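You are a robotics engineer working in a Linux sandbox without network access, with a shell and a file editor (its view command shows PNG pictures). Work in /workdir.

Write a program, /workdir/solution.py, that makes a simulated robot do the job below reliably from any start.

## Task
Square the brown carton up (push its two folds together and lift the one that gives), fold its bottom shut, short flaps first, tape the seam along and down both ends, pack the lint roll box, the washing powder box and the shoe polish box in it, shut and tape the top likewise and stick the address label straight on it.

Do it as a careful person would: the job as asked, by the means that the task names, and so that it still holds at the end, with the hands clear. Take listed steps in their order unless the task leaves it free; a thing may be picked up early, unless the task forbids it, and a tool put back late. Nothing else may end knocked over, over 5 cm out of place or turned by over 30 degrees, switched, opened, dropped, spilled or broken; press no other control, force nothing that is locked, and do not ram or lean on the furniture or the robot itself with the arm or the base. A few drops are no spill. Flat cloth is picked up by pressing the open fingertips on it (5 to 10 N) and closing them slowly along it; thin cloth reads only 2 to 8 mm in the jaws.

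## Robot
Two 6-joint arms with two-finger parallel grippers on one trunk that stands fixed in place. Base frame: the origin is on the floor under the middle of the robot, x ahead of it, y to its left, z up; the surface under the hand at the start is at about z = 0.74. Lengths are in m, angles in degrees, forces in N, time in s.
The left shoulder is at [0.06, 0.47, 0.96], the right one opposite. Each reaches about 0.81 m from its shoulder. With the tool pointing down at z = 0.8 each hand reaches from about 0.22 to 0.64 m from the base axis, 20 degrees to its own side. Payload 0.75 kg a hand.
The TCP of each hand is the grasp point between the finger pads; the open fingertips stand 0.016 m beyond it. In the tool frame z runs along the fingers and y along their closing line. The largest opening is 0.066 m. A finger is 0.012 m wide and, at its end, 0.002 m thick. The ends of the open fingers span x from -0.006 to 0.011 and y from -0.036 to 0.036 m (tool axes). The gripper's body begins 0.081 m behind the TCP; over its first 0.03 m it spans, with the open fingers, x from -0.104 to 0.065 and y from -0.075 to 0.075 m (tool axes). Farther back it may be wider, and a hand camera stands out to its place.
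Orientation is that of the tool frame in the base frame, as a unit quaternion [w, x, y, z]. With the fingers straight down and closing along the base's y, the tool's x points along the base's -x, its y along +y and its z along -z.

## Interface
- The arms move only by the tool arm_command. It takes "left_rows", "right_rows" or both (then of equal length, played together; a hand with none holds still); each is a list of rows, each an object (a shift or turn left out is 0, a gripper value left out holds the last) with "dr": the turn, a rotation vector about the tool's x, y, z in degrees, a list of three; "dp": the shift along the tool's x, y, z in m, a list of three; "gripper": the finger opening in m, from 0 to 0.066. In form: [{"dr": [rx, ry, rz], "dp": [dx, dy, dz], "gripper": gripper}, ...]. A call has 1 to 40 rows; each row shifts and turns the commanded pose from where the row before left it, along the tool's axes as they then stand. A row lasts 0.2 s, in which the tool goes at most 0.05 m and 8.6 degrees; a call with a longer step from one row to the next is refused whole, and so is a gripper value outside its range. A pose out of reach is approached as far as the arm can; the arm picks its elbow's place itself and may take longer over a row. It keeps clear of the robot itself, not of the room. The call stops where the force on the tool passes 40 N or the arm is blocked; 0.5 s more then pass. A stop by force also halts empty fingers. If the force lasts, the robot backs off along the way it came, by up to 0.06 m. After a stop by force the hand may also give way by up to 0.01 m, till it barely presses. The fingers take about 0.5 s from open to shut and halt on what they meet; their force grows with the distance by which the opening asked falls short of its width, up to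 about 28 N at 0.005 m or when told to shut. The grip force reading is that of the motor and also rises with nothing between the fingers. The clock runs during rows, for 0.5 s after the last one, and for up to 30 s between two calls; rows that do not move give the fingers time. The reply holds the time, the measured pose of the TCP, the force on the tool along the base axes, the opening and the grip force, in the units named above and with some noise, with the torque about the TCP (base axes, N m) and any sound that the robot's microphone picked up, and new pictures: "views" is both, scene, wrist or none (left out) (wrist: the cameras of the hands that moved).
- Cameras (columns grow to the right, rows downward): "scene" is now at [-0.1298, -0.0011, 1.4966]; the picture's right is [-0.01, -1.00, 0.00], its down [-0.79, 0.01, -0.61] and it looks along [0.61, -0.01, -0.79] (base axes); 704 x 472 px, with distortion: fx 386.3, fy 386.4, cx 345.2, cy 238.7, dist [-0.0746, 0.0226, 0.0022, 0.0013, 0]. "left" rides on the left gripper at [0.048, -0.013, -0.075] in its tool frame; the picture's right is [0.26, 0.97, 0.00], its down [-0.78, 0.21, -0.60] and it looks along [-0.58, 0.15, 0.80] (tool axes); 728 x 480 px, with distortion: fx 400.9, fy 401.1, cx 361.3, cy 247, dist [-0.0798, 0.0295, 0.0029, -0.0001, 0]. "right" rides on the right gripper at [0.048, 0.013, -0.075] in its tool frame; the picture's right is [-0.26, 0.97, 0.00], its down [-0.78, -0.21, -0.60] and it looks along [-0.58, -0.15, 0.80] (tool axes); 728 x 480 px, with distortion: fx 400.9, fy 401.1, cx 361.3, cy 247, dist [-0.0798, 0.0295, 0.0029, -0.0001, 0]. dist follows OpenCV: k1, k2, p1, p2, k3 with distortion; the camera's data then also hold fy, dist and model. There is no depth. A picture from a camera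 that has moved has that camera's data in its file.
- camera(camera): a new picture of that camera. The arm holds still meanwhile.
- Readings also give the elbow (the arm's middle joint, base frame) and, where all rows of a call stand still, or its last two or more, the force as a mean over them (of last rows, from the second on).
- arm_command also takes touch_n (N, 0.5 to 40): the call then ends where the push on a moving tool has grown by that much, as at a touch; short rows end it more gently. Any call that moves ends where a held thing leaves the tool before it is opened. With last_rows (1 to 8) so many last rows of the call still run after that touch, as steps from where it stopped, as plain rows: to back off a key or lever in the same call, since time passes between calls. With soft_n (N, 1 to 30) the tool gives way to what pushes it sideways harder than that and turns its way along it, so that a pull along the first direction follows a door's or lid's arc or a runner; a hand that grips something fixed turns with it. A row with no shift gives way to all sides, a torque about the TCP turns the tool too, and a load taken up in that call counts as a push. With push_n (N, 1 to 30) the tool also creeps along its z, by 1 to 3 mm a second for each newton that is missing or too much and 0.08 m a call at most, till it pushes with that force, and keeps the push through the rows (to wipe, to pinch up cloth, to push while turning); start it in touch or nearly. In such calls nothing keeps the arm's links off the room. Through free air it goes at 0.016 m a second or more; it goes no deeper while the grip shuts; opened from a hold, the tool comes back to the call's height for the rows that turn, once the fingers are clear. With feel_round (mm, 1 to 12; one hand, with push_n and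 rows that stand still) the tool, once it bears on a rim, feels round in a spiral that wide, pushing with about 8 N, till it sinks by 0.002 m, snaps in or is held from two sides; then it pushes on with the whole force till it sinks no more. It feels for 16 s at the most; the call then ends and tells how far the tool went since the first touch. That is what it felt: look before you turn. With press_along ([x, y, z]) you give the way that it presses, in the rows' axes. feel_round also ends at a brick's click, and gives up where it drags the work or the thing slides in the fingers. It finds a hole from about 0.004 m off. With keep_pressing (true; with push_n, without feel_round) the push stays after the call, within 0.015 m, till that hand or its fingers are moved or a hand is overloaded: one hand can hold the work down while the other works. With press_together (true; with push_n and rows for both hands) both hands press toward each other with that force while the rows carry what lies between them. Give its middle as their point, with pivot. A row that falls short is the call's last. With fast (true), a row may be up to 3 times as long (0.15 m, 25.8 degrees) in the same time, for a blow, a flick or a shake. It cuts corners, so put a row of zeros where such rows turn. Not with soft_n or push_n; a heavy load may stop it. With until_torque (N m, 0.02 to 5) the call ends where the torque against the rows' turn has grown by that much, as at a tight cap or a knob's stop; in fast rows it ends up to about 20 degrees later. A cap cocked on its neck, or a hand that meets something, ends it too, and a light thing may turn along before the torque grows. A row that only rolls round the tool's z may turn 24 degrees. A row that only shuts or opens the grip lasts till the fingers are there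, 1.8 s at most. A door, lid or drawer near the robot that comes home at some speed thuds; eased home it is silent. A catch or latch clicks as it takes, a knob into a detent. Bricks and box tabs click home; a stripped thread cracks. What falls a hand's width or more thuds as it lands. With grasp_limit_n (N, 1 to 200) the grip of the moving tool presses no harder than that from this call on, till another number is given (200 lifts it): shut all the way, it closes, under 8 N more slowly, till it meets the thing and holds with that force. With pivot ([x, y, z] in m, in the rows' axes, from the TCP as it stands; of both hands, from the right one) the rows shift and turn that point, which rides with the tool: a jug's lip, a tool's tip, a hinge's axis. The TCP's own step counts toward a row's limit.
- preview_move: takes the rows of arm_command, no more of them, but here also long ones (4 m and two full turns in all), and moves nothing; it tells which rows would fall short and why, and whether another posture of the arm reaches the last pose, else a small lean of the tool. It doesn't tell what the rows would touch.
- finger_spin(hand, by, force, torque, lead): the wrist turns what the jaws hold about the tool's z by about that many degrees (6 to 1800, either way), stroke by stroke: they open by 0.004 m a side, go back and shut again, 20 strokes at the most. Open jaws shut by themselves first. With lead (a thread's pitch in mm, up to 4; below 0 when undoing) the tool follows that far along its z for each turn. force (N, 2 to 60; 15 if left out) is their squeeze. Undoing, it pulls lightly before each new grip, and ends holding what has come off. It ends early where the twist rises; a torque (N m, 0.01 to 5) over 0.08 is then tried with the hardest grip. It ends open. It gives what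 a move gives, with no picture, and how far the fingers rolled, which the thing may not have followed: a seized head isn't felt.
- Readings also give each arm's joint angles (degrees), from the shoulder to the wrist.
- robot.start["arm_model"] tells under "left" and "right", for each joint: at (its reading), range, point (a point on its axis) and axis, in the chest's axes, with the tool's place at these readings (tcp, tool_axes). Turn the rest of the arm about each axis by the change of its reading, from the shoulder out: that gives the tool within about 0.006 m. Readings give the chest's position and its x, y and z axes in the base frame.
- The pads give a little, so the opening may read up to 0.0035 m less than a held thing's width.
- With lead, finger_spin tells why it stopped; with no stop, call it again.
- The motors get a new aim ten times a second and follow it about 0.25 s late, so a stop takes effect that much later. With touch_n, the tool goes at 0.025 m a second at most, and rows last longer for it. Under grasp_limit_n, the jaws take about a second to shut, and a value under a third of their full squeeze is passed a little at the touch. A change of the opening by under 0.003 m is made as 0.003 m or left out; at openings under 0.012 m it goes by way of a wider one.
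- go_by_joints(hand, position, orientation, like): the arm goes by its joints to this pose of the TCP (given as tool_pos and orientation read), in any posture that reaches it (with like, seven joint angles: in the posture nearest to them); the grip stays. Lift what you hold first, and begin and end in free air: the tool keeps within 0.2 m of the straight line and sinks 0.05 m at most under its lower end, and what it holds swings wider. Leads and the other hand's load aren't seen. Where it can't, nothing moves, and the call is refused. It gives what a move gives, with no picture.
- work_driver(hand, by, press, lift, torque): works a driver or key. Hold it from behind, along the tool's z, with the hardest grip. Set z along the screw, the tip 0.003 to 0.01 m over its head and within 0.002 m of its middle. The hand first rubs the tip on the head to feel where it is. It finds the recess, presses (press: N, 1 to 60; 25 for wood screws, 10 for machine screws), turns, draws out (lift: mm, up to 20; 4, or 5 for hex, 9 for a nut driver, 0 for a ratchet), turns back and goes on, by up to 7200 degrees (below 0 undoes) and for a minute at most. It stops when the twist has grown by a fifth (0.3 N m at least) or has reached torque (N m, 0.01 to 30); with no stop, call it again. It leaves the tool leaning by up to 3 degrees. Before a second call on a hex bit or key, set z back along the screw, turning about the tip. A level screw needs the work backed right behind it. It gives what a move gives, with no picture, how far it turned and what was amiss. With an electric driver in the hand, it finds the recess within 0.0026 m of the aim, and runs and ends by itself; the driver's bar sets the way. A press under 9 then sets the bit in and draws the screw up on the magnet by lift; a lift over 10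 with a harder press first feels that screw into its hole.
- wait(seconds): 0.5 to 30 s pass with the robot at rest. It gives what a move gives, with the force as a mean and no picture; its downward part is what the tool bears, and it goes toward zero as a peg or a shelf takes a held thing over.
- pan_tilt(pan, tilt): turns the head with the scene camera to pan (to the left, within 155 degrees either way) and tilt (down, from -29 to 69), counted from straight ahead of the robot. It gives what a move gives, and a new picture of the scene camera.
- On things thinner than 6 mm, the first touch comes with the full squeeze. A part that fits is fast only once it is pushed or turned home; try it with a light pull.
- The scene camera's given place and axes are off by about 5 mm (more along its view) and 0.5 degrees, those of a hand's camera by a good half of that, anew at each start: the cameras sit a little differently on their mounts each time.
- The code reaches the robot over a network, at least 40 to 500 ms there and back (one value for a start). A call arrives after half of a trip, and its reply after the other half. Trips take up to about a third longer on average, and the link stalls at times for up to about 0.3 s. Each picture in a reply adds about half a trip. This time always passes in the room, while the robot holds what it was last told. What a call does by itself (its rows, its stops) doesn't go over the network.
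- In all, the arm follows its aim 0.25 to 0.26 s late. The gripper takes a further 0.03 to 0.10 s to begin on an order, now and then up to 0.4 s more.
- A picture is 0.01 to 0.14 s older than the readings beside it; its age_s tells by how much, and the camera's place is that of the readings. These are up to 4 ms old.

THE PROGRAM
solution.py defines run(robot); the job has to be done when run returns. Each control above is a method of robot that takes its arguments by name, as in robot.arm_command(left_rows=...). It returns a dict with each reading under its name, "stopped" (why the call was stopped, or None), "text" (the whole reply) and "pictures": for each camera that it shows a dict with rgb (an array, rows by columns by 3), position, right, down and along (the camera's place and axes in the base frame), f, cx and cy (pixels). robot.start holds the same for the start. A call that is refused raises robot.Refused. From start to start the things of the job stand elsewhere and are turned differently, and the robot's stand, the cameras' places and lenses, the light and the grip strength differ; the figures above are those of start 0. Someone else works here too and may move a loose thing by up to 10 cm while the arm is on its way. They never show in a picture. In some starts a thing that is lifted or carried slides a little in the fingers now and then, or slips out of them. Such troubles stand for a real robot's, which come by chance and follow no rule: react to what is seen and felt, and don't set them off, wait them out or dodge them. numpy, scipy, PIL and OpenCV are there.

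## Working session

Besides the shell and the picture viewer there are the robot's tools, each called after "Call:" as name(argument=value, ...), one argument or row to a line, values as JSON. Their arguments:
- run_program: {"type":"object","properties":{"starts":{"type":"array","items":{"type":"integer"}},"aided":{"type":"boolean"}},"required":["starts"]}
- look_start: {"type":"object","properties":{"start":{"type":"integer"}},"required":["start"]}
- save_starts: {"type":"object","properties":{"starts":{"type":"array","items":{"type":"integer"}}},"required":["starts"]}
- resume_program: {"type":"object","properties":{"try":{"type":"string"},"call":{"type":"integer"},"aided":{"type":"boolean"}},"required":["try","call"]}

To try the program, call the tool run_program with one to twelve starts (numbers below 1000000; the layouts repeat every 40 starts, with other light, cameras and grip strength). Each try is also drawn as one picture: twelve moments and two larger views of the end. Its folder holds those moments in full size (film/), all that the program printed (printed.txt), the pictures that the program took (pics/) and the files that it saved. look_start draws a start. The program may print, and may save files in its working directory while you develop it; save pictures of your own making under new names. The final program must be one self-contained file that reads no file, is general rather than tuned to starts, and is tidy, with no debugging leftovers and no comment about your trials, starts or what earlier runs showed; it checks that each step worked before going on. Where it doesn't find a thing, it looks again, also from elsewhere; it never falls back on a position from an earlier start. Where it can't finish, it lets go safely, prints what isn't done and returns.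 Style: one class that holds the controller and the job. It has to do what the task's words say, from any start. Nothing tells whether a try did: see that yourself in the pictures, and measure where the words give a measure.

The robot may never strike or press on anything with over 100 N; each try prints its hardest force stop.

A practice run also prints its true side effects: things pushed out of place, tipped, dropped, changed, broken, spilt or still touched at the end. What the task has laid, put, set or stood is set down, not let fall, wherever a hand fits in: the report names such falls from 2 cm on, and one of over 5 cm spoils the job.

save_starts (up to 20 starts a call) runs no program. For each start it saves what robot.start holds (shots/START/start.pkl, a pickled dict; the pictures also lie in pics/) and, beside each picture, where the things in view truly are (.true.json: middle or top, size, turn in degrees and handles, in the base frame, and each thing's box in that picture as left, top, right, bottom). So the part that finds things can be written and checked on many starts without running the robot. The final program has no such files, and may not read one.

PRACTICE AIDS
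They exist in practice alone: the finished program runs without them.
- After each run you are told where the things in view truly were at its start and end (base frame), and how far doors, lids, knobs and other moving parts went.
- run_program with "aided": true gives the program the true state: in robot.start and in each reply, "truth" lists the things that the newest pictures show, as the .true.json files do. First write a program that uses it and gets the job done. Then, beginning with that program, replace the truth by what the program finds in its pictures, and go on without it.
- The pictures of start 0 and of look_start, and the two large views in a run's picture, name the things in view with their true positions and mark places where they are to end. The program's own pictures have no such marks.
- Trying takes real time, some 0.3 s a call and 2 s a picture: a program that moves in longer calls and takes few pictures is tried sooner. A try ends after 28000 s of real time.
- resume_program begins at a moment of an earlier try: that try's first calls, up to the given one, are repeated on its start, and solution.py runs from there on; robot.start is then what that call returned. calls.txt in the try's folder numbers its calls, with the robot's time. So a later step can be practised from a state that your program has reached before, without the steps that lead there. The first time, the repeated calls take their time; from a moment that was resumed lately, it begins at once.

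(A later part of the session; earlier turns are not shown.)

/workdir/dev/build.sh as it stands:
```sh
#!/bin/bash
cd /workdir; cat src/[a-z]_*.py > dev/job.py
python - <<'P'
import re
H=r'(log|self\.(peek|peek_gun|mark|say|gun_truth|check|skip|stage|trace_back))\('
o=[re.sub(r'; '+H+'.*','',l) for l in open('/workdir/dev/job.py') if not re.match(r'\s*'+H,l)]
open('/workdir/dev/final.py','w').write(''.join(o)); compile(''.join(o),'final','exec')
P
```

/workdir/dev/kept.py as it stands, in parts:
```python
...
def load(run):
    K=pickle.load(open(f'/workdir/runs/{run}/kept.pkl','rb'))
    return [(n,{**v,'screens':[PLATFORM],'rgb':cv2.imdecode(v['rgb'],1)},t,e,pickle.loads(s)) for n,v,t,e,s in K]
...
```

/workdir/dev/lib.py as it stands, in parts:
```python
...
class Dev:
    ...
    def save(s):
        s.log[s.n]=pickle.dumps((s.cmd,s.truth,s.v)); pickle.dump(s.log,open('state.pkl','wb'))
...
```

```bash
cd /workdir && cat src/i_tape.py
```

```text
    # Taping

    def gun_path(self, place, swing, slip=NONE, spin=180):
        """Waypoints that take the lying gun by its handle and raise it about its nose, till it has that swing in the jaws."""
        nose, last = vec(*place[:2], TABLE) + turn(Z, place[2]) @ vec(NOSE, GRIP[1], 0), (105 - swing) / 1.5

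        def raised(share, side, yaw, slew):
            axes = turn(Z, place[2] + slew * share)
            return at(nose + axes @ turn(Y, last * share) @ (vec(GRIP[0] - NOSE, 0, GRIP[2] + 0.029) + slip), axes @ turn(Z, yaw)
                      @ turn(X, side * (1 - share)) @ turn(Y, 15 - 0.5 * last * share) @ DOWN @ turn(Z, spin), NONE)

        arcs = [[raised(share, *(way * vec(*choice))) for share in np.linspace(0, 1, 5)]
                for choice in ((0, 0, 0), (0, 0, 12), (3, 2, 14), (6, 3, 16)) for way in (1, -1)]
        back = -0.04 * heading(place[2])
        return self.easiest("right", [[shifted(arc[0], 0.08 * Z), *arc, shifted(arc[-1], 0.12 * Z + back)] for arc in arcs], 0.3)

    def hold_gun(self, pose):
        self.gun = vec(*pose)
        origin, axes = gun_in_hand(self.gun)
        self.held["right"] = placed(GUN_SPHERES, (origin, axes))
        self.payload["right"] = 4.0, origin + axes @ vec(0.02, -0.01, 0)

    def dangling(self, pitch):
        """The waypoint at which the gun hangs beside the carton, in line with the seam."""
        return at(DANGLING, sloping(heading(self.carton[2] - 90), pitch), NONE)

    def measure_gun(self):
        """Finds how the gun sits in the jaws; false if it isn't there."""
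        place, axes, _ = self.pose("right")

        def model(p):
            origin, turned = gun_in_hand(p)
            return gun_shape(place + axes @ origin, axes @ turned)

        views = [self.look(head=(-15, 45)), self.look("left")]
        views[1]["arms"][0] = self.spheres("left", self.joints("left"), OPEN + 0.02)
        pose, quality = max((fit(views, model, (self.gun[0] + swing, 0, 0, self.gun[3], 0), (5, 3, 1, 0.008, 0.003), "gun")
                             for swing in (0, -8, 8)), key=lambda found: found[1])
        log("gun", pose, quality); self.gun_truth()
        if quality > 0.2:
            self.hold_gun(pose)
        return quality > 0.2

    def raise_gun(self, path, swing):
        """Takes the gun up along a path; false if it doesn't come."""
        if not self.trace("right", [self.aim["right"], *path], self.aim_joints["right"]):
            self.approach("right", path)
        self.go("right", shifted(path[1], 0.04 * Z))
        self.settle("right")
        self.pinch("right", path[1:2], 15)
        self.hold_gun((swing + 3, 0, 0, *SLIP)); self.peek_gun()
        if not self.go("right", *path[2:-1], step=0.015, hold=1):
            self.lay_gun(path[1::-1])
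            return False
        self.set_grip("right", 0); self.peek_gun()
        self.go("right", path[-1])
        self.forget("gun"); self.mark("raised")
        return True

    def lay_gun(self, path):
        self.go("right", *path[:-1], step=0.012, hold=1); self.peek('red tape gun')
        self.gun = None
        self.let_go("right", 0.055, 0.09 * Z)

    def take_gun(self):
        """Picks the gun up and brings it to the far end of the seam."""
        swing = self.plan_swing()
        for _ in range(5):
            with contextlib.suppress(GunDropped):
                self.approach("right", self.gun_path(self.things["gun"], swing), 0.055)
                if self.refine("gun", "right", "scene") and self.raise_gun(self.gun_path(self.things["gun"], swing), swing):
                    self.approach("right", [self.dangling(90), self.dangling(55)])
                    self.carton_stayed(0.03)
                    self.go("right", self.dangling(55), self.rolling(-0.16, 0.035, 15), hold=2)
                    if self.measure_gun():
                        return
                    self.put_gun_back()
            self.restore_gun()
        raise Failed("the tape gun can't be picked up")

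    def topple_gun(self, place, lie):
        """Tips the gun from its edge onto a side."""
        origin, axes = lying_gun(place, lie)
        along, handle = heading(place[2]), origin + axes @ GRIP
        for way in (-np.sign(lie), np.sign(lie)):
            edge = vec(*place[:2], TABLE) + 0.024 * way * heading(place[2] - 90)
            arc = [at(edge + tip @ (handle - edge), tip @ turn(Z, wrap(place[2], 180)) @ DOWN, NONE)
                   for tip in (turn(along, way * angle) for angle in (0, 15, 30, 48))]
            if self.workable("right", [shifted(arc[0], 0.1 * Z), *arc], 0, opening=0.03, ignore=["gun"], fingers=False):
                self.approach("right", [shifted(arc[0], 0.1 * Z), *arc], OPEN)
                self.pinch("right", arc[:1], 15)
                self.go("right", *arc[1:], step=0.006, hold=1)
                return self.let_go("right", away=0.1 * Z)
        raise Failed("the fallen tape gun is out of reach")

    def bring_gun_home(self, place, lie):
        """Lays the gun in its own place with its hub up. To be turned over, it hangs straight from the fingertips."""
        swing, slip = (0, vec(-0.025, 0, 0.012)) if lie else (32, NONE)
        place = place + (lie > 0) * 2 * GRIP[1] * heading(place[2] - 90)
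        for spin in (180, 0):
            up = self.gun_path(place, swing, slip, spin)
            down = self.gun_path(self.gun_home, swing, slip + SLIP[0] / 2 * X, spin + lie)[::-1]
            if self.workable("right", up, 0, opening=0.055, ignore=["gun"], fingers=False) and self.trace("right", down):
                self.approach("right", up, 0.055)
                if self.raise_gun(up, swing):
                    self.approach("right", down); self.peek_gun()
                    self.lay_gun(down)
                return
        raise Failed("the fallen tape gun is out of reach")

    def restore_gun(self):
        """Sees to it that the gun lies in its own place with its hub up."""
        for _ in range(6):
            self.let_go("right", 0.055, 0.03 * Z)
            self.rest("right")
            self.forget("gun")
            self.follow_carton()
            place, lie = self.find_fallen_gun()
            if lie == 0 and np.all(np.abs(place - self.gun_home) < (0.022, 0.022, 12)):
                return self.note("gun", place)
            self.obstacles["gun"] = bounds(gun_model(lie)(place)[0], place[2])
            with contextlib.suppress(GunDropped):
                (self.topple_gun if lie % 180 else self.bring_gun_home)(place, lie)
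        raise Failed("the tape gun doesn't get back to its place")

    def plan_swing(self):
        """The least swing of the gun in the jaws that lets the arm reach the whole seam; with less they hold it firmer."""
        for self.least_swing in range(28, 50, 3):
            self.gun = vec(self.least_swing, 0, 0, *SLIP)
            if any(ease(path) > 0.4 for path in self.trace("right", [self.rolling(*stage) for stage in SEAM])):
                break
        self.gun = None; log("least swing", self.least_swing)
        return self.least_swing

    def put_gun_back(self):
        path = self.gun_path(self.gun_home, self.gun[0], self.gun[3] * X)[::-1]
        self.go("right", self.dangling(55), self.dangling(90))
        self.approach("right", path)
        self.lay_gun(path)
        self.note("gun", self.gun_home)

    def rolling(self, s, z, lean, push=0.0, press=0.0):
        """The waypoint with the roller's axis at s along the seam and z over it, and the gun leaning back.

        A push along the seam turns the gun a little in the jaws. In the air and at the near end it is canted to spare the arm."""
        middle, along, _ = self.rim()
        pose = self.gun + vec(0, np.interp(lean, (0, 20), (1, 0)) - 1.3 * push, 0, 0, 0)
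        cant = max(np.interp(lean, (-26, 10), (1.5, 0)),
                   self.least_swing - pose[0] + np.interp(lean, (-50, -33), (7, 0)) + np.interp(z, (0.015, 0.035), (0, 12)))
        origin, axes = gun_in_hand(pose)
        upright = frame(heading(self.carton[2] + 90), x=along * sin(lean) - Z * cos(lean))
        return at(middle + s * along + z * Z, upright @ turn(Y, cant) @ axes.T, origin + axes @ ROLLER, push * along - press * Z)

    def roll(self, *stages):
        """Runs the roller through stages; true if tape was heard to come off the roll."""
        self.heard.clear()
        self.go("right", *(self.rolling(*stage) for stage in stages), step=0.008, angle=3, hold=1)
        self.peek_gun()
        return "rip" in "".join(self.heard)

    def roller_lead(self):
        """How far the roller has run ahead of its aim, as it does when it loses what it bears on."""
        origin, axes = gun_in_hand(self.gun)
        roller = origin + axes @ ROLLER
        lead = self.point("right", roller) - self.aim["right"][0] - self.aim["right"][1] @ roller
        log("lead", lead @ self.rim()[1], lead[2])
        return lead

    def steadying(self):
        """Waypoints on which the left hand holds the carton down beside the seam."""
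        middle, along, right = self.rim()
        hold = at(middle + 0.04 * along - 0.055 * right, sloping(heading(self.carton[2] + 124), 42), TIP_EDGE, -19 * Z)
        return [shifted(hold, 0.04 * Z), shifted(hold, NONE), hold]

    def tape_far_end(self):
        """Sticks the tape's end to the far wall and rolls it over the edge; tells where on the seam the roller then stands."""
        wall, along = -LONG - ROLLER_RADIUS, self.rim()[1]
        self.roll((-0.16, TAIL, 18))
        self.settle("right")
        for push, aside in ((4.8, 0), (5.4, 0.005), (6.6, -0.01)):
            self.gun[4] += aside
            self.roll((wall - 0.005, TAIL, 18), (wall, TAIL, 18, push))
            wall += np.clip(self.roller_lead() @ along, -0.008, 0.008)
            if self.roll((wall, TAIL, 18, push), (wall, -0.016, 18, push), (wall, -0.009, 18, 3.6)):
                break
        else:
            raise Failed("the tape doesn't take on the far end")
        on_wall = self.roller_lead()
        for z in (0.006, 0.012, 0.018, 0.024):
            self.roll((wall, z, 18, 3.2))
            if (self.roller_lead() - on_wall) @ along > 0.013:
                break
        for s, rise in ((-0.088, 0.01), (-0.08, 0.016), (-0.072, 0.024)):
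            self.roll((s - 0.006, z + rise, 18), (s, ON_TOP, 18, 0.5, 1), (s, ON_TOP, 18, 0.5, 8))
            lead = self.roller_lead()
            if lead @ along > -0.01 and lead[2] > -0.018:
                return s
            self.roll((wall, z + rise, 18))
        raise Failed("the roller doesn't get onto the carton")

    def steer(self, s):
        """Looks where the roller's black end stands beside the seam, and corrects the gun's place in the jaws by that."""
        view, (middle, along, right), cells = self.look(), self.rim(), np.linspace(-0.034, 0.034, 69)
        grid = middle + ON_TOP * Z + (s + cells)[:, None, None] * along + (ROLLER_END + cells)[:, None] * right
        shade = sample(view["colour"], project(view, grid))[..., 2]
        spot = (cv2.GaussianBlur(shade, (0, 0), 8) - cv2.GaussianBlur(shade, (0, 0), 3))[10:-10, 16:-16]
        i, j = np.add(np.unravel_index(spot.argmax(), spot.shape), (10, 16))
        log("steer", s, cells[i].round(3), cells[j].round(3), spot.max().round(2), in_sight(view, grid[i, j][None])[0]); self.gun_truth()
        if spot.max() > 0.3 and in_sight(view, grid[i, j][None])[0]:
            self.gun[4] -= np.clip(0.8 * cells[j], -0.006, 0.006)

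    def roll_on_top(self, sink, *stages):
        """Rolls on by places and leans with an even push; sink is how much higher than reckoned the top has proved so far."""
        for s, lean in stages:
            sink = np.clip(sink + self.roller_lead()[2] + 0.003, -0.012, 0.006)
            self.roll((s, ON_TOP + sink, lean, 0.5, np.interp(lean, (-26, 4), (7.5, 8.5))))
            self.steer(s)
        return sink

    def tape_near_end(self, sink):
        """Rolls the tape over the near edge and down the wall, and tips the gun so that its blade cuts it."""
        wall, sink = LONG + ROLLER_RADIUS, np.clip(sink + self.roller_lead()[2], -0.012, 0.006)
        below, tail = sink - 0.018, sink + TAIL
        for s in wall + np.arange(-3, 4) * 0.008:
            self.roll((s, ON_TOP + sink, -45, 0, 6))
            if self.roller_lead()[2] < -0.007:
                break
        for lean in range(-67, -58, 2):
            paths = self.trace("right", [self.rolling(s + 0.018, below, lean), self.rolling(wall, tail, lean, -4.8)])
            if any(self.room("right", path, ignore=["carton"]).min() > 0.01 for path in paths):
                break
        self.roll((s + 0.018, sink - 0.006, -50), (s + 0.018, below, lean))
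        self.settle("right", but=[self.rim()[1]], rounds=2)
        self.roll((wall, below, lean, -4.8))
        self.roll((wall, tail, lean, -4.8))
        self.roll((wall + 0.05, tail + 0.006, -32))
        self.go("right", *(self.rolling(*stage) for stage in ((wall + 0.05, 0.04, -32), (0, 0.07, 0), (-0.17, 0.04, 5))))

    def lay_tape(self):
        """Lays one strip up the far end, along the seam and down the near end."""
        sink = self.roll_on_top(0, (self.tape_far_end(), 18), (-0.035, 15)); self.mark("half")
        self.lift_off("left", 0.04)
        path = self.steadying()
        self.approach("left", path, 0)
        self.go("left", *path[1:], step=0.008)
        self.carton_stayed(0.008)
        sink = self.roll_on_top(sink, (0, 4), (0.04, -13), (0.065, -26)); self.mark("edge")
        self.tape_near_end(sink)
        self.lift_off("left")

    def tape_share(self, view, first, last, offsets):
        """The share of a line along the seam or down an end where tape shows, against the bare card on both sides."""
        right = self.rim()[2]

        def tint(offset):
            return sample(view["colour"], project(view, np.linspace(first, last, 20) + offset * right))[:, :2].sum(1)

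        return np.mean(np.max([tint(offset) for offset in offsets], 0) - np.median([tint(-0.058), tint(0.058)]) > 0.14)

    def taped(self):
        """Whether the flaps stay shut and tape shows all along the seam and down both ends."""
        self.rest(*HANDS)
        view, fits = self.look(), []
        for angle in (90, 50):
            self.carton[6:] = angle
            fits.append(self.fit_carton(view, search=not fits or fits[0][1] < 0.25))
        self.carton = best_fit(fits, -1)
        self.find_carton()
        if self.carton[6] < 90:
            return False
        (middle, along, _), near, out = self.rim(), self.look(), heading(self.carton[2] + 165)
        self.approach("right", [at(middle - LONG * along + 0.1 * out + 0.01 * Z, frame(-0.2 * out - Z, x=out))], OPEN)
        shares = [self.tape_share(near, middle - 0.104 * along, middle + 0.104 * along, [offset]) for offset in (-0.005, 0.005)]
        shares += [self.tape_share(view, edge - 0.008 * Z, edge - 0.036 * Z, (-0.015, 0, 0.015))
                   for view, edge in ((near, middle + LONG * along), (self.look("right"), middle - LONG * along))]
        log("tape", np.array(shares))
        return min(shares) > 0.85

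    def tape(self):
        """Tapes the seam that the left hand holds shut, and once more if the strip leaves a gap."""
        for attempt in range(3):
            if attempt:
                if np.any(np.abs(self.carton[:3] - self.shutting_place()) > (0.025, 0.025, 6)):
                    self.lift_across(self.shutting_place())
                    if self.taped():
                        return
                self.hold_shut()
            self.take_gun(); self.mark("ready")
            try:
                self.lay_tape()
                self.put_gun_back()
            except GunDropped:
                self.lift_off("left", 0.04)
            self.restore_gun()
            if self.taped():
                return
        raise Failed("the tape doesn't cover the seam and both ends")
```

```bash
cd /workdir && cat src/l_job.py && ls runs/187_start207 runs/187_start207/film
```

```text
    # The job

    def shut(self):
        """Folds the upper flaps in, at the place where the seam can be taped."""
        self.carry_carton(self.shutting_place()); self.mark("carried")
        self.fold_flaps()

    def fill(self):
        """Packs the boxes, with the far long flap bent out of the way meanwhile."""
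        self.bend_left_flap(0, -80); self.mark("splayed")
        self.pack()
        self.bend_left_flap(-50, -3)

    def survey(self):
        """Finds the things, and moves the gun a little aside if it leaves no room for the carton."""
        self.calibrate()
        self.locate("gun", "label", "flat", *GOODS); self.check()
        self.forget("unseen")
        gun = self.gun_found = self.things["gun"]
        aside = next((by for by in (0, 0.036, 0.07) if max(self.shutting_room(blocks("gun", gun - by * Y))) > 0.015), 0.1)
        self.gun_home = gun - aside * Y
        if aside:
            self.restore_gun()

    def return_gun(self):
        """Brings the gun back to where it was found, if the work has left it farther off."""
        if np.linalg.norm((self.things["gun"] - self.gun_found)[:2]) > 0.04:
            self.gun_home = self.gun_found - 0.01 * Y
            self.restore_gun()

    def withdraw(self, hand):
        """Sets down what the hand still carries and takes it clear."""
        if hand == "right" and self.gun is not None:
            self.shift(hand, 0.1 * Z)
            self.put_gun_back()
        elif hand in self.way_back:
            self.approach(hand, self.way_back[hand])
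            self.go(hand, *self.way_back[hand], step=0.008)
            self.let_go(hand)
        elif self.room(hand, [self.joints(hand)])[0] < 0.02:
            self.let_go(hand, away=NONE)
            self.shift(hand, 0.04 * (Z - self.aim[hand][1][:, 2]))
        self.rest(hand)

    def work(self):
        """Does the steps in their order; where one can't be done, the hands let go and the rest is reported."""
        steps_left = [("find the things", self.survey), ("square the carton up", self.square_up), ("stand it up", self.stand_up),
                      ("fold the bottom", self.shut), ("tape the bottom", self.tape), ("turn it over", self.turn_over),
                      ("pack the boxes", self.fill), ("fold the top", self.shut), ("tape the top", self.tape),
                      ("stick the label on", self.stick_label), ("put the tape gun back", self.return_gun)]; self.skip(steps_left)
        try:
            while steps_left:
                steps_left[0][1]()
                steps_left.pop(0); self.stage()
            self.rest(*HANDS)
        except Exception as trouble:
            print(f"Stopped: {trouble}. Not done: " + ", ".join(name for name, _ in steps_left)); self.trace_back()
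            for hand in reversed(HANDS):
                with contextlib.suppress(Failed, self.robot.Refused):
                    self.withdraw(hand)


def run(robot):
    Packer(robot).work()
runs/187_start207:
calls.txt
film
film.png
pics
printed.txt
solution.py

runs/187_start207/film:
00_0s.png
01_562s.png
02_892s.png
03_1223s.png
04_1335s.png
05_1525s.png
06_1644s.png
07_1739s.png
08_1749s.png
09_1792s.png
10_1866s.png
11_1903s.png
```

View /workdir/runs/187_start207/film.png

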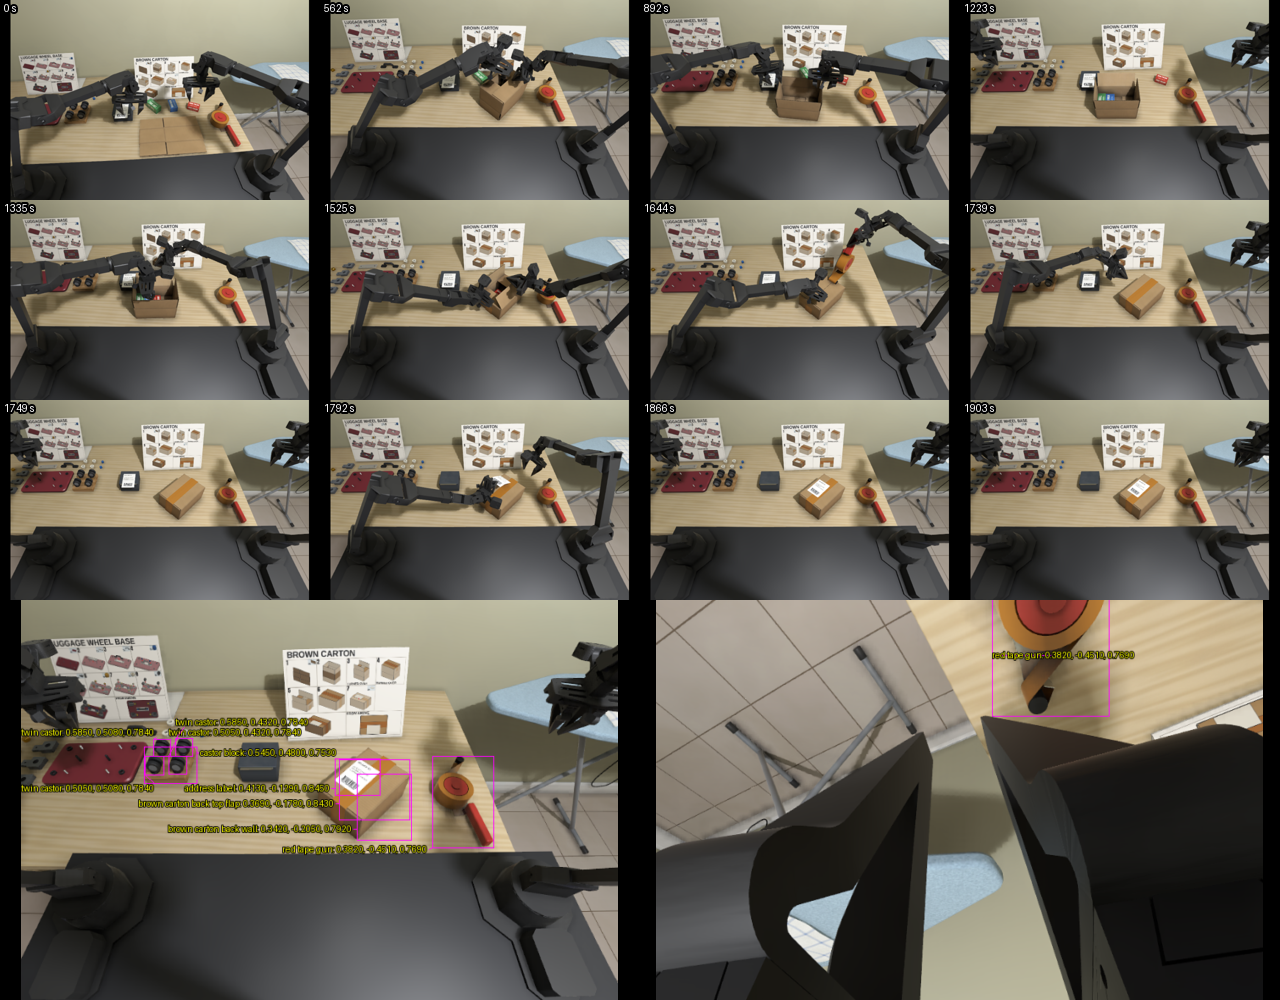

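```bash
cd /workdir && cat runs/191_start200/solution.py | tail -30; cat runs/193_start200/solution.py | tail -30; cat dev/x.sh
```

```text
import sys; sys.path.insert(0,'/workdir/dev')
from har import *
def f(d):
    Dev.peek_gun=lambda s: tip_in_gun(s)
    home=d.gun_home.copy()
    d.gun_home=home+vec(0.04,0,-15)
    d.restore_gun()
    log('--- flip')
    p=d.things['gun']
    d.bring_gun_home(p-2*GRIP[1]*heading(p[2]-90),180)
    log('--- back')
    d.gun_home=home
    d.restore_gun()
    d.mark('restored')
def run(robot): go(robot,f,('189_start200',233))
import sys; sys.path.insert(0,'/workdir/dev')
from har import *
def f(d):
    Dev.peek_gun=lambda s: tip_in_gun(s)
    for lie in (0,180):
        log('--- from',lie)
        place=d.things['gun']
        if lie:
            d.bring_gun_home(place-2*GRIP[1]*heading(place[2]-90),180); d.rest('right'); place,lie=d.find_fallen_gun()
        origin,axes=lying_gun(place,lie); along,handle=heading(place[2]),origin+axes@(GRIP+0.015*X)
        edge=vec(*place[:2],TABLE)+0.05*heading(place[2]-90)
        arc=[at(edge+tip@(handle-edge)+a*0.0007*Y,tip@turn(Z,place[2])@DOWN,NONE) for a in (0,20,40,60,78) for tip in [turn(along,a)]]
        d.approach('right',[shifted(arc[0],0.1*Z),*arc],0.055); d.pinch('right',arc[:1]); d.go('right',*arc[1:],step=0.008,hold=1); tip_in_gun(d)
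        d.let_go('right',0.066,-0.05*Y+0.015*Z); tip_in_gun(d); d.shift('right',0.1*Z); d.mark('edge')
        d.restore_gun()
def run(robot): go(robot,f,('189_start200',233))
#!/bin/bash
# x.sh "('RUN',call)" < body : experiment wrapper
cd /workdir; dev/build.sh; { echo "import sys; sys.path.insert(0,'/workdir/dev')"; echo "from har import *"; echo "def f(d):"; sed 's/^/    /'; echo "def run(robot): go(robot,f,$1)"; } > solution.py
```

```bash
cd /workdir && sed -i 's/vec(-0.025, 0, 0.012)/vec(-0.025, 0, 0.009)/' src/i_tape.py && dev/build.sh && cp dev/final.py solution.py && cp dev/final.py tmp/final_194.py && wc solution.py && python -c "import ast;ast.parse(open('solution.py').read())"
```

```text
  2441  15735 130234 solution.py
```

Call:
run_program(
  starts=[241,242,243,244,245,246],
)

```text
start 241: the program ran to its end; ended at 1765 s after 965 calls; force stops 0; side effects: none; picture: runs/194_start241/film.png
truly, at the start (base frame, m): brown carton middle [0.373, -0.047, 0.742], turned -82.0 degrees; lint roll box middle [0.618, -0.058, 0.763], turned 70.0 degrees; brown carton inside top [0.329, -0.053, 0.818], turned -82.0 degrees; washing powder box middle [0.633, -0.165, 0.76], turned -129.0 degrees; shoe polish box middle [0.637, -0.282, 0.758], turned -104.0 degrees; address label middle [0.43, 0.187, 0.815], turned -129.0 degrees; label feeder middle [0.45, 0.171, 0.777], turned -129.0 degrees; brown carton left wall middle [0.368, -0.012, 0.748], turned to 2.0 degrees (shut 90.0, open 0.0); brown carton left bottom flap middle [0.284, -0.024, 0.748], turned to 0.0 degrees (shut 90.0, open 0.0); brown carton left top flap middle [0.452, 0.0, 0.748], turned to 0.0 degrees (shut 90.0, open 0.0); brown carton back bottom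 flap middle [0.307, -0.208, 0.751], turned to 0.0 degrees (shut 90.0, open 0.0); brown carton front bottom flap middle [0.285, -0.06, 0.742], turned to 0.0 degrees (shut 90.0, open 0.0); brown carton back wall middle [0.395, -0.195, 0.751], turned to 178.0 degrees (shut 90.0, open 0.0); brown carton front top flap middle [0.461, -0.034, 0.742], turned to 0.0 degrees (shut 90.0, open 0.0); brown carton back top flap middle [0.483, -0.182, 0.751], turned to 0.0 degrees (shut 90.0, open 0.0); red tape gun middle [0.434, -0.442, 0.769], turned -5.0 degrees
truly, at the end (base frame, m): brown carton middle [0.442, -0.089, 0.792], turned -46.0 degrees; address label middle [0.404, -0.129, 0.845], turned -134.0 degrees; red tape gun middle [0.433, -0.447, 0.769], turned -7.0 degrees; twin castor middle [0.555, 0.508, 0.784], turned -90.0 degrees; twin castor middle [0.555, 0.432, 0.784], turned -90.0 degrees; twin castor middle [0.635, 0.508, 0.784], turned -90.0 degrees; castor block middle [0.595, 0.48, 0.753], turned -90.0 degrees; twin castor middle [0.635, 0.432, 0.784], turned -90.0 degrees; brown carton back top flap middle [0.361, -0.172, 0.843], turned to 90.2 degrees (shut 90.0, open 0.0); brown carton back wall middle [0.334, -0.199, 0.792], turned to 91.3 degrees (shut 90.0, open 0.0)
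truly, parts that move: brown carton left wall turns from 90 (shut) to 0 (open) degrees: 2 at the start, 2 to 135 on the way, 88.7 at the end; brown carton left bottom flap turns from 90 (shut) to 0 (open) degrees: 0 at the start, -12.4 to 102.2 on the way, 89.8 at the end; brown carton left top flap turns from 90 (shut) to 0 (open) degrees: 0 at the start, -13.8 to 103 on the way, 90 at the end; brown carton back bottom flap turns from 90 (shut) to 0 (open) degrees: 0 at the start, -23.9 to 90.3 on the way, 90 at the end; brown carton front bottom flap turns from 90 (shut) to 0 (open) degrees: 0 at the start, -0.9 to 90.9 on the way, 90 at the end; brown carton back wall turns from 90 (shut) to 0 (open) degrees: 178 at the start, 45 to 178 on the way, 91.3 at the end; brown carton front top flap turns from 90 (shut) to 0 (open) degrees: 0 at the start, -90.3 to 90.4 on the way, 90.3 at the end; brown carton back top flap turns from 90 (shut) to 0 (open) degrees: 0 at the start, -3 to 90.7 on the way, 90.2 at the end

start 242: the program ran to its end; ended at 2257 s after 982 calls; force stops 0; side effects: none; picture: runs/194_start242/film.png
truly, at the start (base frame, m): brown carton middle [0.333, -0.04, 0.742], turned -79.0 degrees; lint roll box middle [0.531, 0.092, 0.763], turned -105.0 degrees; brown carton inside top [0.289, -0.048, 0.818], turned -79.0 degrees; washing powder box middle [0.551, -0.062, 0.76], turned -91.0 degrees; shoe polish box middle [0.542, -0.24, 0.758], turned -143.0 degrees; address label middle [0.355, 0.229, 0.815], turned -69.0 degrees; brown carton back wall middle [0.361, -0.187, 0.751], turned to 178.0 degrees (shut 90.0, open 0.0); brown carton back bottom flap middle [0.273, -0.204, 0.751], turned to 0.0 degrees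 (shut 90.0, open 0.0); label feeder middle [0.38, 0.238, 0.777], turned -69.0 degrees; brown carton back top flap middle [0.448, -0.171, 0.751], turned to 0.0 degrees (shut 90.0, open 0.0); brown carton left wall middle [0.326, -0.006, 0.748], turned to 2.0 degrees (shut 90.0, open 0.0); brown carton left top flap middle [0.41, 0.01, 0.748], turned to 0.0 degrees (shut 90.0, open 0.0); red tape gun middle [0.438, -0.385, 0.769], turned -5.0 degrees; brown carton left bottom flap middle [0.243, -0.021, 0.748], turned to 0.0 degrees (shut 90.0, open 0.0); brown carton front top flap middle [0.42, -0.023, 0.742], turned to 0.0 degrees (shut 90.0, open 0.0); brown carton front bottom flap middle [0.245, -0.057, 0.742], turned to 0.0 degrees (shut 90.0, open 0.0)
truly, at the end (base frame, m): address label middle [0.426, -0.125, 0.845], turned -139.0 degrees; twin castor middle [0.455, 0.482, 0.784], turned -90.0 degrees; twin castor middle [0.455, 0.559, 0.784], turned -90.0 degrees; twin castor middle [0.535, 0.482, 0.784], turned -90.0 degrees; twin castor middle [0.535, 0.558, 0.784], turned -90.0 degrees; red tape gun middle [0.434, -0.386, 0.769], turned -5.0 degrees; castor block middle [0.495, 0.53, 0.753], turned -90.0 degrees; label feeder middle [0.379, 0.238, 0.777], turned -69.0 degrees; brown carton back top flap middle [0.367, -0.172, 0.843], turned to 90.2 degrees (shut 90.0, open 0.0); brown carton back wall middle [0.34, -0.198, 0.792], turned to 91.0 degrees (shut 90.0, open 0.0)
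truly, parts that move: brown carton back wall turns from 90 (shut) to 0 (open) degrees: 178 at the start, 45 to 178 on the way, 91 at the end; brown carton back bottom flap turns from 90 (shut) to 0 (open) degrees: 0 at the start, -8.7 to 90.3 on the way, 90 at the end; brown carton back top flap turns from 90 (shut) to 0 (open) degrees: 0 at the start, -1.7 to 90.4 on the way, 90.2 at the end; brown carton left wall turns from 90 (shut) to 0 (open) degrees: 2 at the start, 2 to 135 on the way, 89 at the end; brown carton left top flap turns from 90 (shut) to 0 (open) degrees: 0 at the start, -14.1 to 99.7 on the way, 89.9 at the end; brown carton left bottom flap turns from 90 (shut) to 0 (open) degrees: 0 at the start, -14.1 to 101.4 on the way, 89.8 at the end; brown carton front top flap turns from 90 (shut) to 0 (open) degrees: 0 at the start, -83.9 to 90.3 on the way, 90.2 at the end; brown carton front bottom flap turns from 90 (shut) to 0 (open) degrees: 0 at the start, -0.6 to 90.3 on the way, 90.1 at the end

start 243: the program ran to its end; ended at 2046 s after 926 calls; force stops 0; side effects: none; picture: runs/194_start243/film.png
truly, at the start (base frame, m): lint roll box middle [0.509, 0.027, 0.763], turned 143.0 degrees; brown carton inside top [0.264, -0.055, 0.818], turned -75.0 degrees; washing powder box middle [0.566, -0.114, 0.76], turned -126.0 degrees; shoe polish box middle [0.567, -0.242, 0.758], turned 14.0 degrees; address label middle [0.412, 0.196, 0.815], turned -81.0 degrees; brown carton back wall middle [0.346, -0.188, 0.751], turned to 178.0 degrees (shut 90.0, open 0.0); brown carton back bottom flap middle [0.26, -0.211, 0.751], turned to 0.0 degrees (shut 90.0, open 0.0); brown carton back top flap middle [0.432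, -0.165, 0.751], turned to 0.0 degrees (shut 90.0, open 0.0); brown carton left wall middle [0.298, -0.01, 0.748], turned to 2.0 degrees (shut 90.0, open 0.0); brown carton left top flap middle [0.38, 0.013, 0.748], turned to 0.0 degrees (shut 90.0, open 0.0); brown carton left bottom flap middle [0.216, -0.032, 0.748], turned to 0.0 degrees (shut 90.0, open 0.0); red tape gun middle [0.4, -0.445, 0.769], turned 20.0 degrees; brown carton front top flap middle [0.393, -0.02, 0.742], turned to 0.0 degrees (shut 90.0, open 0.0); label feeder middle [0.438, 0.2, 0.777], turned -81.0 degrees; brown carton front bottom flap middle [0.221, -0.067, 0.742], turned to 0.0 degrees (shut 90.0, open 0.0)
truly, at the end (base frame, m): brown carton middle [0.447, -0.09, 0.792], turned -46.0 degrees; address label middle [0.408, -0.124, 0.845], turned -134.0 degrees; twin castor middle [0.505, 0.508, 0.784], turned -90.0 degrees; red tape gun middle [0.394, -0.449, 0.769], turned 18.0 degrees; twin castor middle [0.505, 0.432, 0.784], turned -90.0 degrees; twin castor middle [0.585, 0.508, 0.784], turned -90.0 degrees; twin castor middle [0.585, 0.432, 0.784], turned -90.0 degrees; castor block middle [0.545, 0.48, 0.753], turned -90.0 degrees; brown carton back top flap middle [0.366, -0.172, 0.843], turned to 90.2 degrees (shut 90.0, open 0.0); brown carton back wall middle [0.339, -0.199, 0.792], turned to 90.7 degrees (shut 90.0, open 0.0)
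truly, parts that move: brown carton back wall turns from 90 (shut) to 0 (open) degrees: 178 at the start, 45 to 178 on the way, 90.7 at the end; brown carton back bottom flap turns from 90 (shut) to 0 (open) degrees: 0 at the start, -23.6 to 90.3 on the way, 89.9 at the end; brown carton back top flap turns from 90 (shut) to 0 (open) degrees: 0 at the start, -1.7 to 90.8 on the way, 90.2 at the end; brown carton left wall turns from 90 (shut) to 0 (open) degrees: 2 at the start, 2 to 135 on the way, 89.2 at the end; brown carton left top flap turns from 90 (shut) to 0 (open) degrees: 0 at the start, -14.3 to 99.4 on the way, 90 at the end; brown carton left bottom flap turns from 90 (shut) to 0 (open) degrees: 0 at the start, -13.3 to 101.3 on the way, 89.7 at the end; brown carton front top flap turns from 90 (shut) to 0 (open) degrees: 0 at the start, -78.6 to 90.3 on the way, 90.3 at the end; brown carton front bottom flap turns from 90 (shut) to 0 (open) degrees: 0 at the start, -0.1 to 90.7 on the way, 90 at the end

start 244: the program ran to its end; ended at 2093 s after 903 calls; force stops 1, the hardest at 40 N; side effects: none; picture: runs/194_start244/film.png
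truly, at the start (base frame, m): brown carton middle [0.31, -0.089, 0.742], turned -95.0 degrees; lint roll box middle [0.339, 0.14, 0.763], turned -41.0 degrees; brown carton inside top [0.266, -0.085, 0.818], turned -95.0 degrees; washing powder box middle [0.515, -0.089, 0.76], turned 51.0 degrees; shoe polish box middle [0.523, -0.299, 0.758], turned -10.0 degrees; address label middle [0.465, 0.137, 0.815], turned -71.0 degrees; brown carton back top flap middle [0.386, -0.245, 0.751], turned to 0.0 degrees (shut 90.0, open 0.0); brown carton back wall middle [0.297, -0.238, 0.751], turned to 178.0 degrees (shut 90.0, open 0.0); brown carton front top flap middle [0.399, -0.096, 0.742], turned to 0.0 degrees (shut 90.0, open 0.0); brown carton left wall middle [0.313, -0.054, 0.748], turned to 2.0 degrees (shut 90.0, open 0.0); brown carton left bottom flap middle [0.228, -0.046, 0.748], turned to 0.0 degrees (shut 90.0, open 0.0); brown carton left top flap middle [0.398, -0.061, 0.748], turned to 0.0 degrees (shut 90.0, open 0.0); brown carton back bottom flap middle [0.209, -0.231, 0.751], turned to 0.0 degrees (shut 90.0, open 0.0); brown carton front bottom flap middle [0.222, -0.081, 0.742], turned to 0.0 degrees (shut 90.0, open 0.0); red tape gun middle [0.373, -0.442, 0.769], turned -1.0 degrees; label feeder middle [0.49, 0.146, 0.777], turned -71.0 degrees
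truly, at the end (base frame, m): address label middle [0.402, -0.127, 0.845], turned -136.0 degrees; twin castor middle [0.455, 0.459, 0.784], turned -90.0 degrees; red tape gun middle [0.368, -0.449, 0.769], turned -4.0 degrees; twin castor middle [0.455, 0.382, 0.784], turned -90.0 degrees; twin castor middle [0.535, 0.458, 0.784], turned -90.0 degrees; twin castor middle [0.535, 0.382, 0.784], turned -90.0 degrees; castor block middle [0.495, 0.43, 0.753], turned -90.0 degrees; brown carton back top flap middle [0.357, -0.171, 0.843], turned to 90.2 degrees (shut 90.0, open 0.0); brown carton back wall middle [0.329, -0.197, 0.792], turned to 90.6 degrees (shut 90.0, open 0.0)
truly, parts that move: brown carton back top flap turns from 90 (shut) to 0 (open) degrees: 0 at the start, -1.7 to 90.8 on the way, 90.2 at the end; brown carton back wall turns from 90 (shut) to 0 (open) degrees: 178 at the start, 45 to 178 on the way, 90.6 at the end; brown carton front top flap turns from 90 (shut) to 0 (open) degrees: 0 at the start, -85 to 90.4 on the way, 90.2 at the end; brown carton left wall turns from 90 (shut) to 0 (open) degrees: 2 at the start, 2 to 135 on the way, 89.4 at the end; brown carton left bottom flap turns from 90 (shut) to 0 (open) degrees: 0 at the start, -14.1 to 99.4 on the way, 89.7 at the end; brown carton left top flap turns from 90 (shut) to 0 (open) degrees: 0 at the start, -13.9 to 100.2 on the way, 89.9 at the end; brown carton back bottom flap turns from 90 (shut) to 0 (open) degrees: 0 at the start, -12.2 to 90.3 on the way, 90.1 at the end; brown carton front bottom flap turns from 90 (shut) to 0 (open) degrees: 0 at the start, -1.5 to 90.8 on the way, 90.1 at the end

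start 245: the program ran to its end; ended at 1919 s after 910 calls; force stops 0; side effects: none; picture: runs/194_start245/film.png
truly, at the start (base frame, m): brown carton middle [0.329, -0.128, 0.742], turned -88.0 degrees; lint roll box middle [0.387, 0.1, 0.763], turned -33.0 degrees; brown carton inside top [0.285, -0.13, 0.818], turned -88.0 degrees; washing powder box middle [0.516, -0.082, 0.76], turned -53.0 degrees; shoe polish box middle [0.556, -0.263, 0.758], turned 29.0 degrees; address label middle [0.54, 0.126, 0.815], turned -67.0 degrees; brown carton back wall middle [0.335, -0.278, 0.751], turned to 178.0 degrees (shut 90.0, open 0.0); brown carton back top flap middle [0.424, -0.274, 0.751], turned to 0.0 degrees (shut 90.0, open 0.0); brown carton front top flap middle [0.418, -0.125, 0.742], turned to 0.0 degrees (shut 90.0, open 0.0); brown carton left wall middle [0.328, -0.093, 0.748], turned to 2.0 degrees (shut 90.0, open 0.0); brown carton back bottom flap middle [0.247, -0.282, 0.751], turned to 0.0 degrees (shut 90.0, open 0.0); brown carton left top flap middle [0.413, -0.09, 0.748], turned to 0.0 degrees (shut 90.0, open 0.0); brown carton front bottom flap middle [0.24, -0.132, 0.742], turned to 0.0 degrees (shut 90.0, open 0.0); brown carton left bottom flap middle [0.243, -0.097, 0.748], turned to 0.0 degrees (shut 90.0, open 0.0); red tape gun middle [0.37, -0.519, 0.769], turned -1.0 degrees; leaflet middle [0.723, -0.171, 0.873], turned -90.0 degrees
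truly, at the end (base frame, m): address label middle [0.407, -0.12, 0.845], turned -135.0 degrees; twin castor middle [0.455, 0.459, 0.784], turned -90.0 degrees; red tape gun middle [0.356, -0.514, 0.769], turned 0.0 degrees; twin castor middle [0.455, 0.382, 0.784], turned -90.0 degrees; twin castor middle [0.535, 0.458, 0.784], turned -90.0 degrees; twin castor middle [0.535, 0.382, 0.784], turned -90.0 degrees; castor block middle [0.495, 0.43, 0.753], turned -90.0 degrees; brown carton back top flap middle [0.365, -0.166, 0.843], turned to 90.2 degrees (shut 90.0, open 0.0); brown carton back wall middle [0.338, -0.193, 0.792], turned to 91.9 degrees (shut 90.0, open 0.0)
truly, parts that move: brown carton back wall turns from 90 (shut) to 0 (open) degrees: 178 at the start, 45 to 178 on the way, 91.9 at the end; brown carton back top flap turns from 90 (shut) to 0 (open) degrees: 0 at the start, -1.3 to 90.6 on the way, 90.2 at the end; brown carton front top flap turns from 90 (shut) to 0 (open) degrees: 0 at the start, -83.7 to 90.3 on the way, 90.3 at the end; brown carton left wall turns from 90 (shut) to 0 (open) degrees: 2 at the start, 2 to 135 on the way, 88.1 at the end; brown carton back bottom flap turns from 90 (shut) to 0 (open) degrees: 0 at the start, -22.4 to 90.3 on the way, 89.9 at the end; brown carton left top flap turns from 90 (shut) to 0 (open) degrees: 0 at the start, -14.1 to 104.2 on the way, 90 at the end; brown carton front bottom flap turns from 90 (shut) to 0 (open) degrees: 0 at the start, -0.7 to 90.7 on the way, 90.1 at the end; brown carton left bottom flap turns from 90 (shut) to 0 (open) degrees: 0 at the start, -13.3 to 101.7 on the way, 89.7 at the end

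start 246: the program ran to its end; ended at 1716 s after 887 calls; force stops 0; side effects: none; picture: runs/194_start246/film.png
truly, at the start (base frame, m): brown carton middle [0.408, 0.016, 0.742], turned -107.0 degrees; lint roll box middle [0.599, 0.055, 0.763], turned 149.0 degrees; brown carton inside top [0.366, 0.029, 0.818], turned -107.0 degrees; washing powder box middle [0.609, -0.087, 0.76], turned -48.0 degrees; shoe polish box middle [0.691, -0.231, 0.758], turned 75.0 degrees; address label middle [0.407, 0.247, 0.815], turned -84.0 degrees; label feeder middle [0.433, 0.25, 0.777], turned -84.0 degrees; brown carton left bottom flap middle [0.338, 0.075, 0.748], turned to 0.0 degrees (shut 90.0, open 0.0); brown carton left wall middle [0.419, 0.049, 0.748], turned to 2.0 degrees (shut 90.0, open 0.0); brown carton front bottom flap middle [0.323, 0.042, 0.742], turned to 0.0 degrees (shut 90.0, open 0.0); brown carton left top flap middle [0.5, 0.024, 0.748], turned to 0.0 degrees (shut 90.0, open 0.0); brown carton front top flap middle [0.493, -0.011, 0.742], turned to 0.0 degrees (shut 90.0, open 0.0); twin castor middle [0.505, 0.483, 0.784], turned -90.0 degrees; brown carton back bottom flap middle [0.279, -0.101, 0.751], turned to 0.0 degrees (shut 90.0, open 0.0); brown carton back wall middle [0.363, -0.127, 0.751], turned to 178.0 degrees (shut 90.0, open 0.0); red tape gun middle [0.373, -0.419, 0.769], turned 9.0 degrees
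truly, at the end (base frame, m): brown carton middle [0.446, -0.083, 0.792], turned -44.0 degrees; address label middle [0.408, -0.12, 0.845], turned -133.0 degrees; red tape gun middle [0.36, -0.417, 0.769], turned 11.0 degrees; twin castor middle [0.505, 0.483, 0.784], turned -90.0 degrees; twin castor middle [0.505, 0.559, 0.784], turned -90.0 degrees; twin castor middle [0.585, 0.483, 0.784], turned -90.0 degrees; twin castor middle [0.585, 0.559, 0.784], turned -90.0 degrees; castor block middle [0.545, 0.53, 0.753], turned -90.0 degrees; brown carton back top flap middle [0.368, -0.168, 0.843], turned to 90.2 degrees (shut 90.0, open 0.0); label feeder middle [0.433, 0.25, 0.777], turned -84.0 degrees; brown carton back wall middle [0.342, -0.196, 0.792], turned to 91.2 degrees (shut 90.0, open 0.0)
truly, parts that move: brown carton left bottom flap turns from 90 (shut) to 0 (open) degrees: 0 at the start, -11.9 to 97.7 on the way, 89.8 at the end; brown carton left wall turns from 90 (shut) to 0 (open) degrees: 2 at the start, 2 to 135 on the way, 88.8 at the end; brown carton front bottom flap turns from 90 (shut) to 0 (open) degrees: 0 at the start, -0.9 to 90.7 on the way, 90.1 at the end; brown carton left top flap turns from 90 (shut) to 0 (open) degrees: 0 at the start, -12.4 to 94.3 on the way, 89.9 at the end; brown carton front top flap turns from 90 (shut) to 0 (open) degrees: 0 at the start, -79.7 to 90.3 on the way, 90.3 at the end; brown carton back bottom flap turns from 90 (shut) to 0 (open) degrees: 0 at the start, -7.5 to 90.3 on the way, 90.1 at the end; brown carton back wall turns from 90 (shut) to 0 (open) degrees: 178 at the start, 45 to 178 on the way, 91.2 at the end; brown carton back top flap turns from 90 (shut) to 0 (open) degrees: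 0 at the start, -1.5 to 90.6 on the way, 90.2 at the end
```

```bash
cd /workdir; for r in runs/194_*; do echo $r; cat $r/printed.txt | head; grep -ciE "thud" $r/calls.txt; ls $r/pics | wc -l; done; cmp solution.py tmp/final_194.py && echo same; tail -5 runs/194_start241/calls.txt | cut -c1-200; ls runs/194_start241/pics | tail -12
```

```text
runs/194_start241
0
288
runs/194_start242
0
304
runs/194_start243
0
276
runs/194_start244
0
276
runs/194_start245
0
274
runs/194_start246
0
268
same
961 1760.0 s arm_command
962 1764.2 s arm_command
963 1765.0 s go_by_joints
964 1765.1 s camera
965 1765.3 s camera
960_scene.json
960_scene.png
962_scene.json
962_scene.png
980_scene.json
980_scene.png
981_scene.json
981_scene.png
991_scene.json
991_scene.png
992_scene.json
992_scene.png
```

```bash
cd /workdir && cat > dev/ends.py <<'E'
import sys,glob,json,re,numpy as np,cv2
from PIL import Image
runs=[]
for a in sys.argv[1:]: runs+=sorted(glob.glob(f'/workdir/runs/{a}*'))
tiles=[]
for r in runs:
    f=sorted(glob.glob(r+'/pics/*_scene.png'),key=lambda s:int(re.search(r'(\d+)_scene',s).group(1)))[-1]
    j=json.load(open(f[:-4]+'.json')); im=np.array(Image.open(f).convert('RGB'))
    p=np.array([0.39,-0.145,0.81])-np.array(j['position'])
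    x,y,z=p@j['right'],p@j['down'],p@j['along']
    u,v=int(j['cx']+j['f']*x/z),int(j['cy']+j['f']*y/z)
    t=cv2.resize(im[v-70:v+70,u-70:u+70],None,fx=3,fy=3,interpolation=cv2.INTER_CUBIC)
    cv2.putText(t,r.split('/')[-1],(5,20),0,0.6,(255,0,0),2); tiles.append(t)
while len(tiles)%3: tiles.append(0*tiles[0])
Image.fromarray(np.vstack([np.hstack(tiles[i:i+3]) for i in range(0,len(tiles),3)])).save('/workdir/tmp/m.png')
E
python dev/ends.py 194_; cat runs/194_start241/pics/992_scene.json
```

```text
{"position": [-0.1328, 0.0001, 1.4927], "right": [0.0017, -1.0, 0.0], "down": [-0.819, -0.0014, -0.5738], "along": [0.5738, 0.001, -0.819], "f": 288.0, "cx": 345.2, "cy": 238.7, "fy": 288.2, "dist": [-0.0746, 0.0226, 0.0022, 0.0013, 0], "model": "radial", "age_s": 0.046}
```

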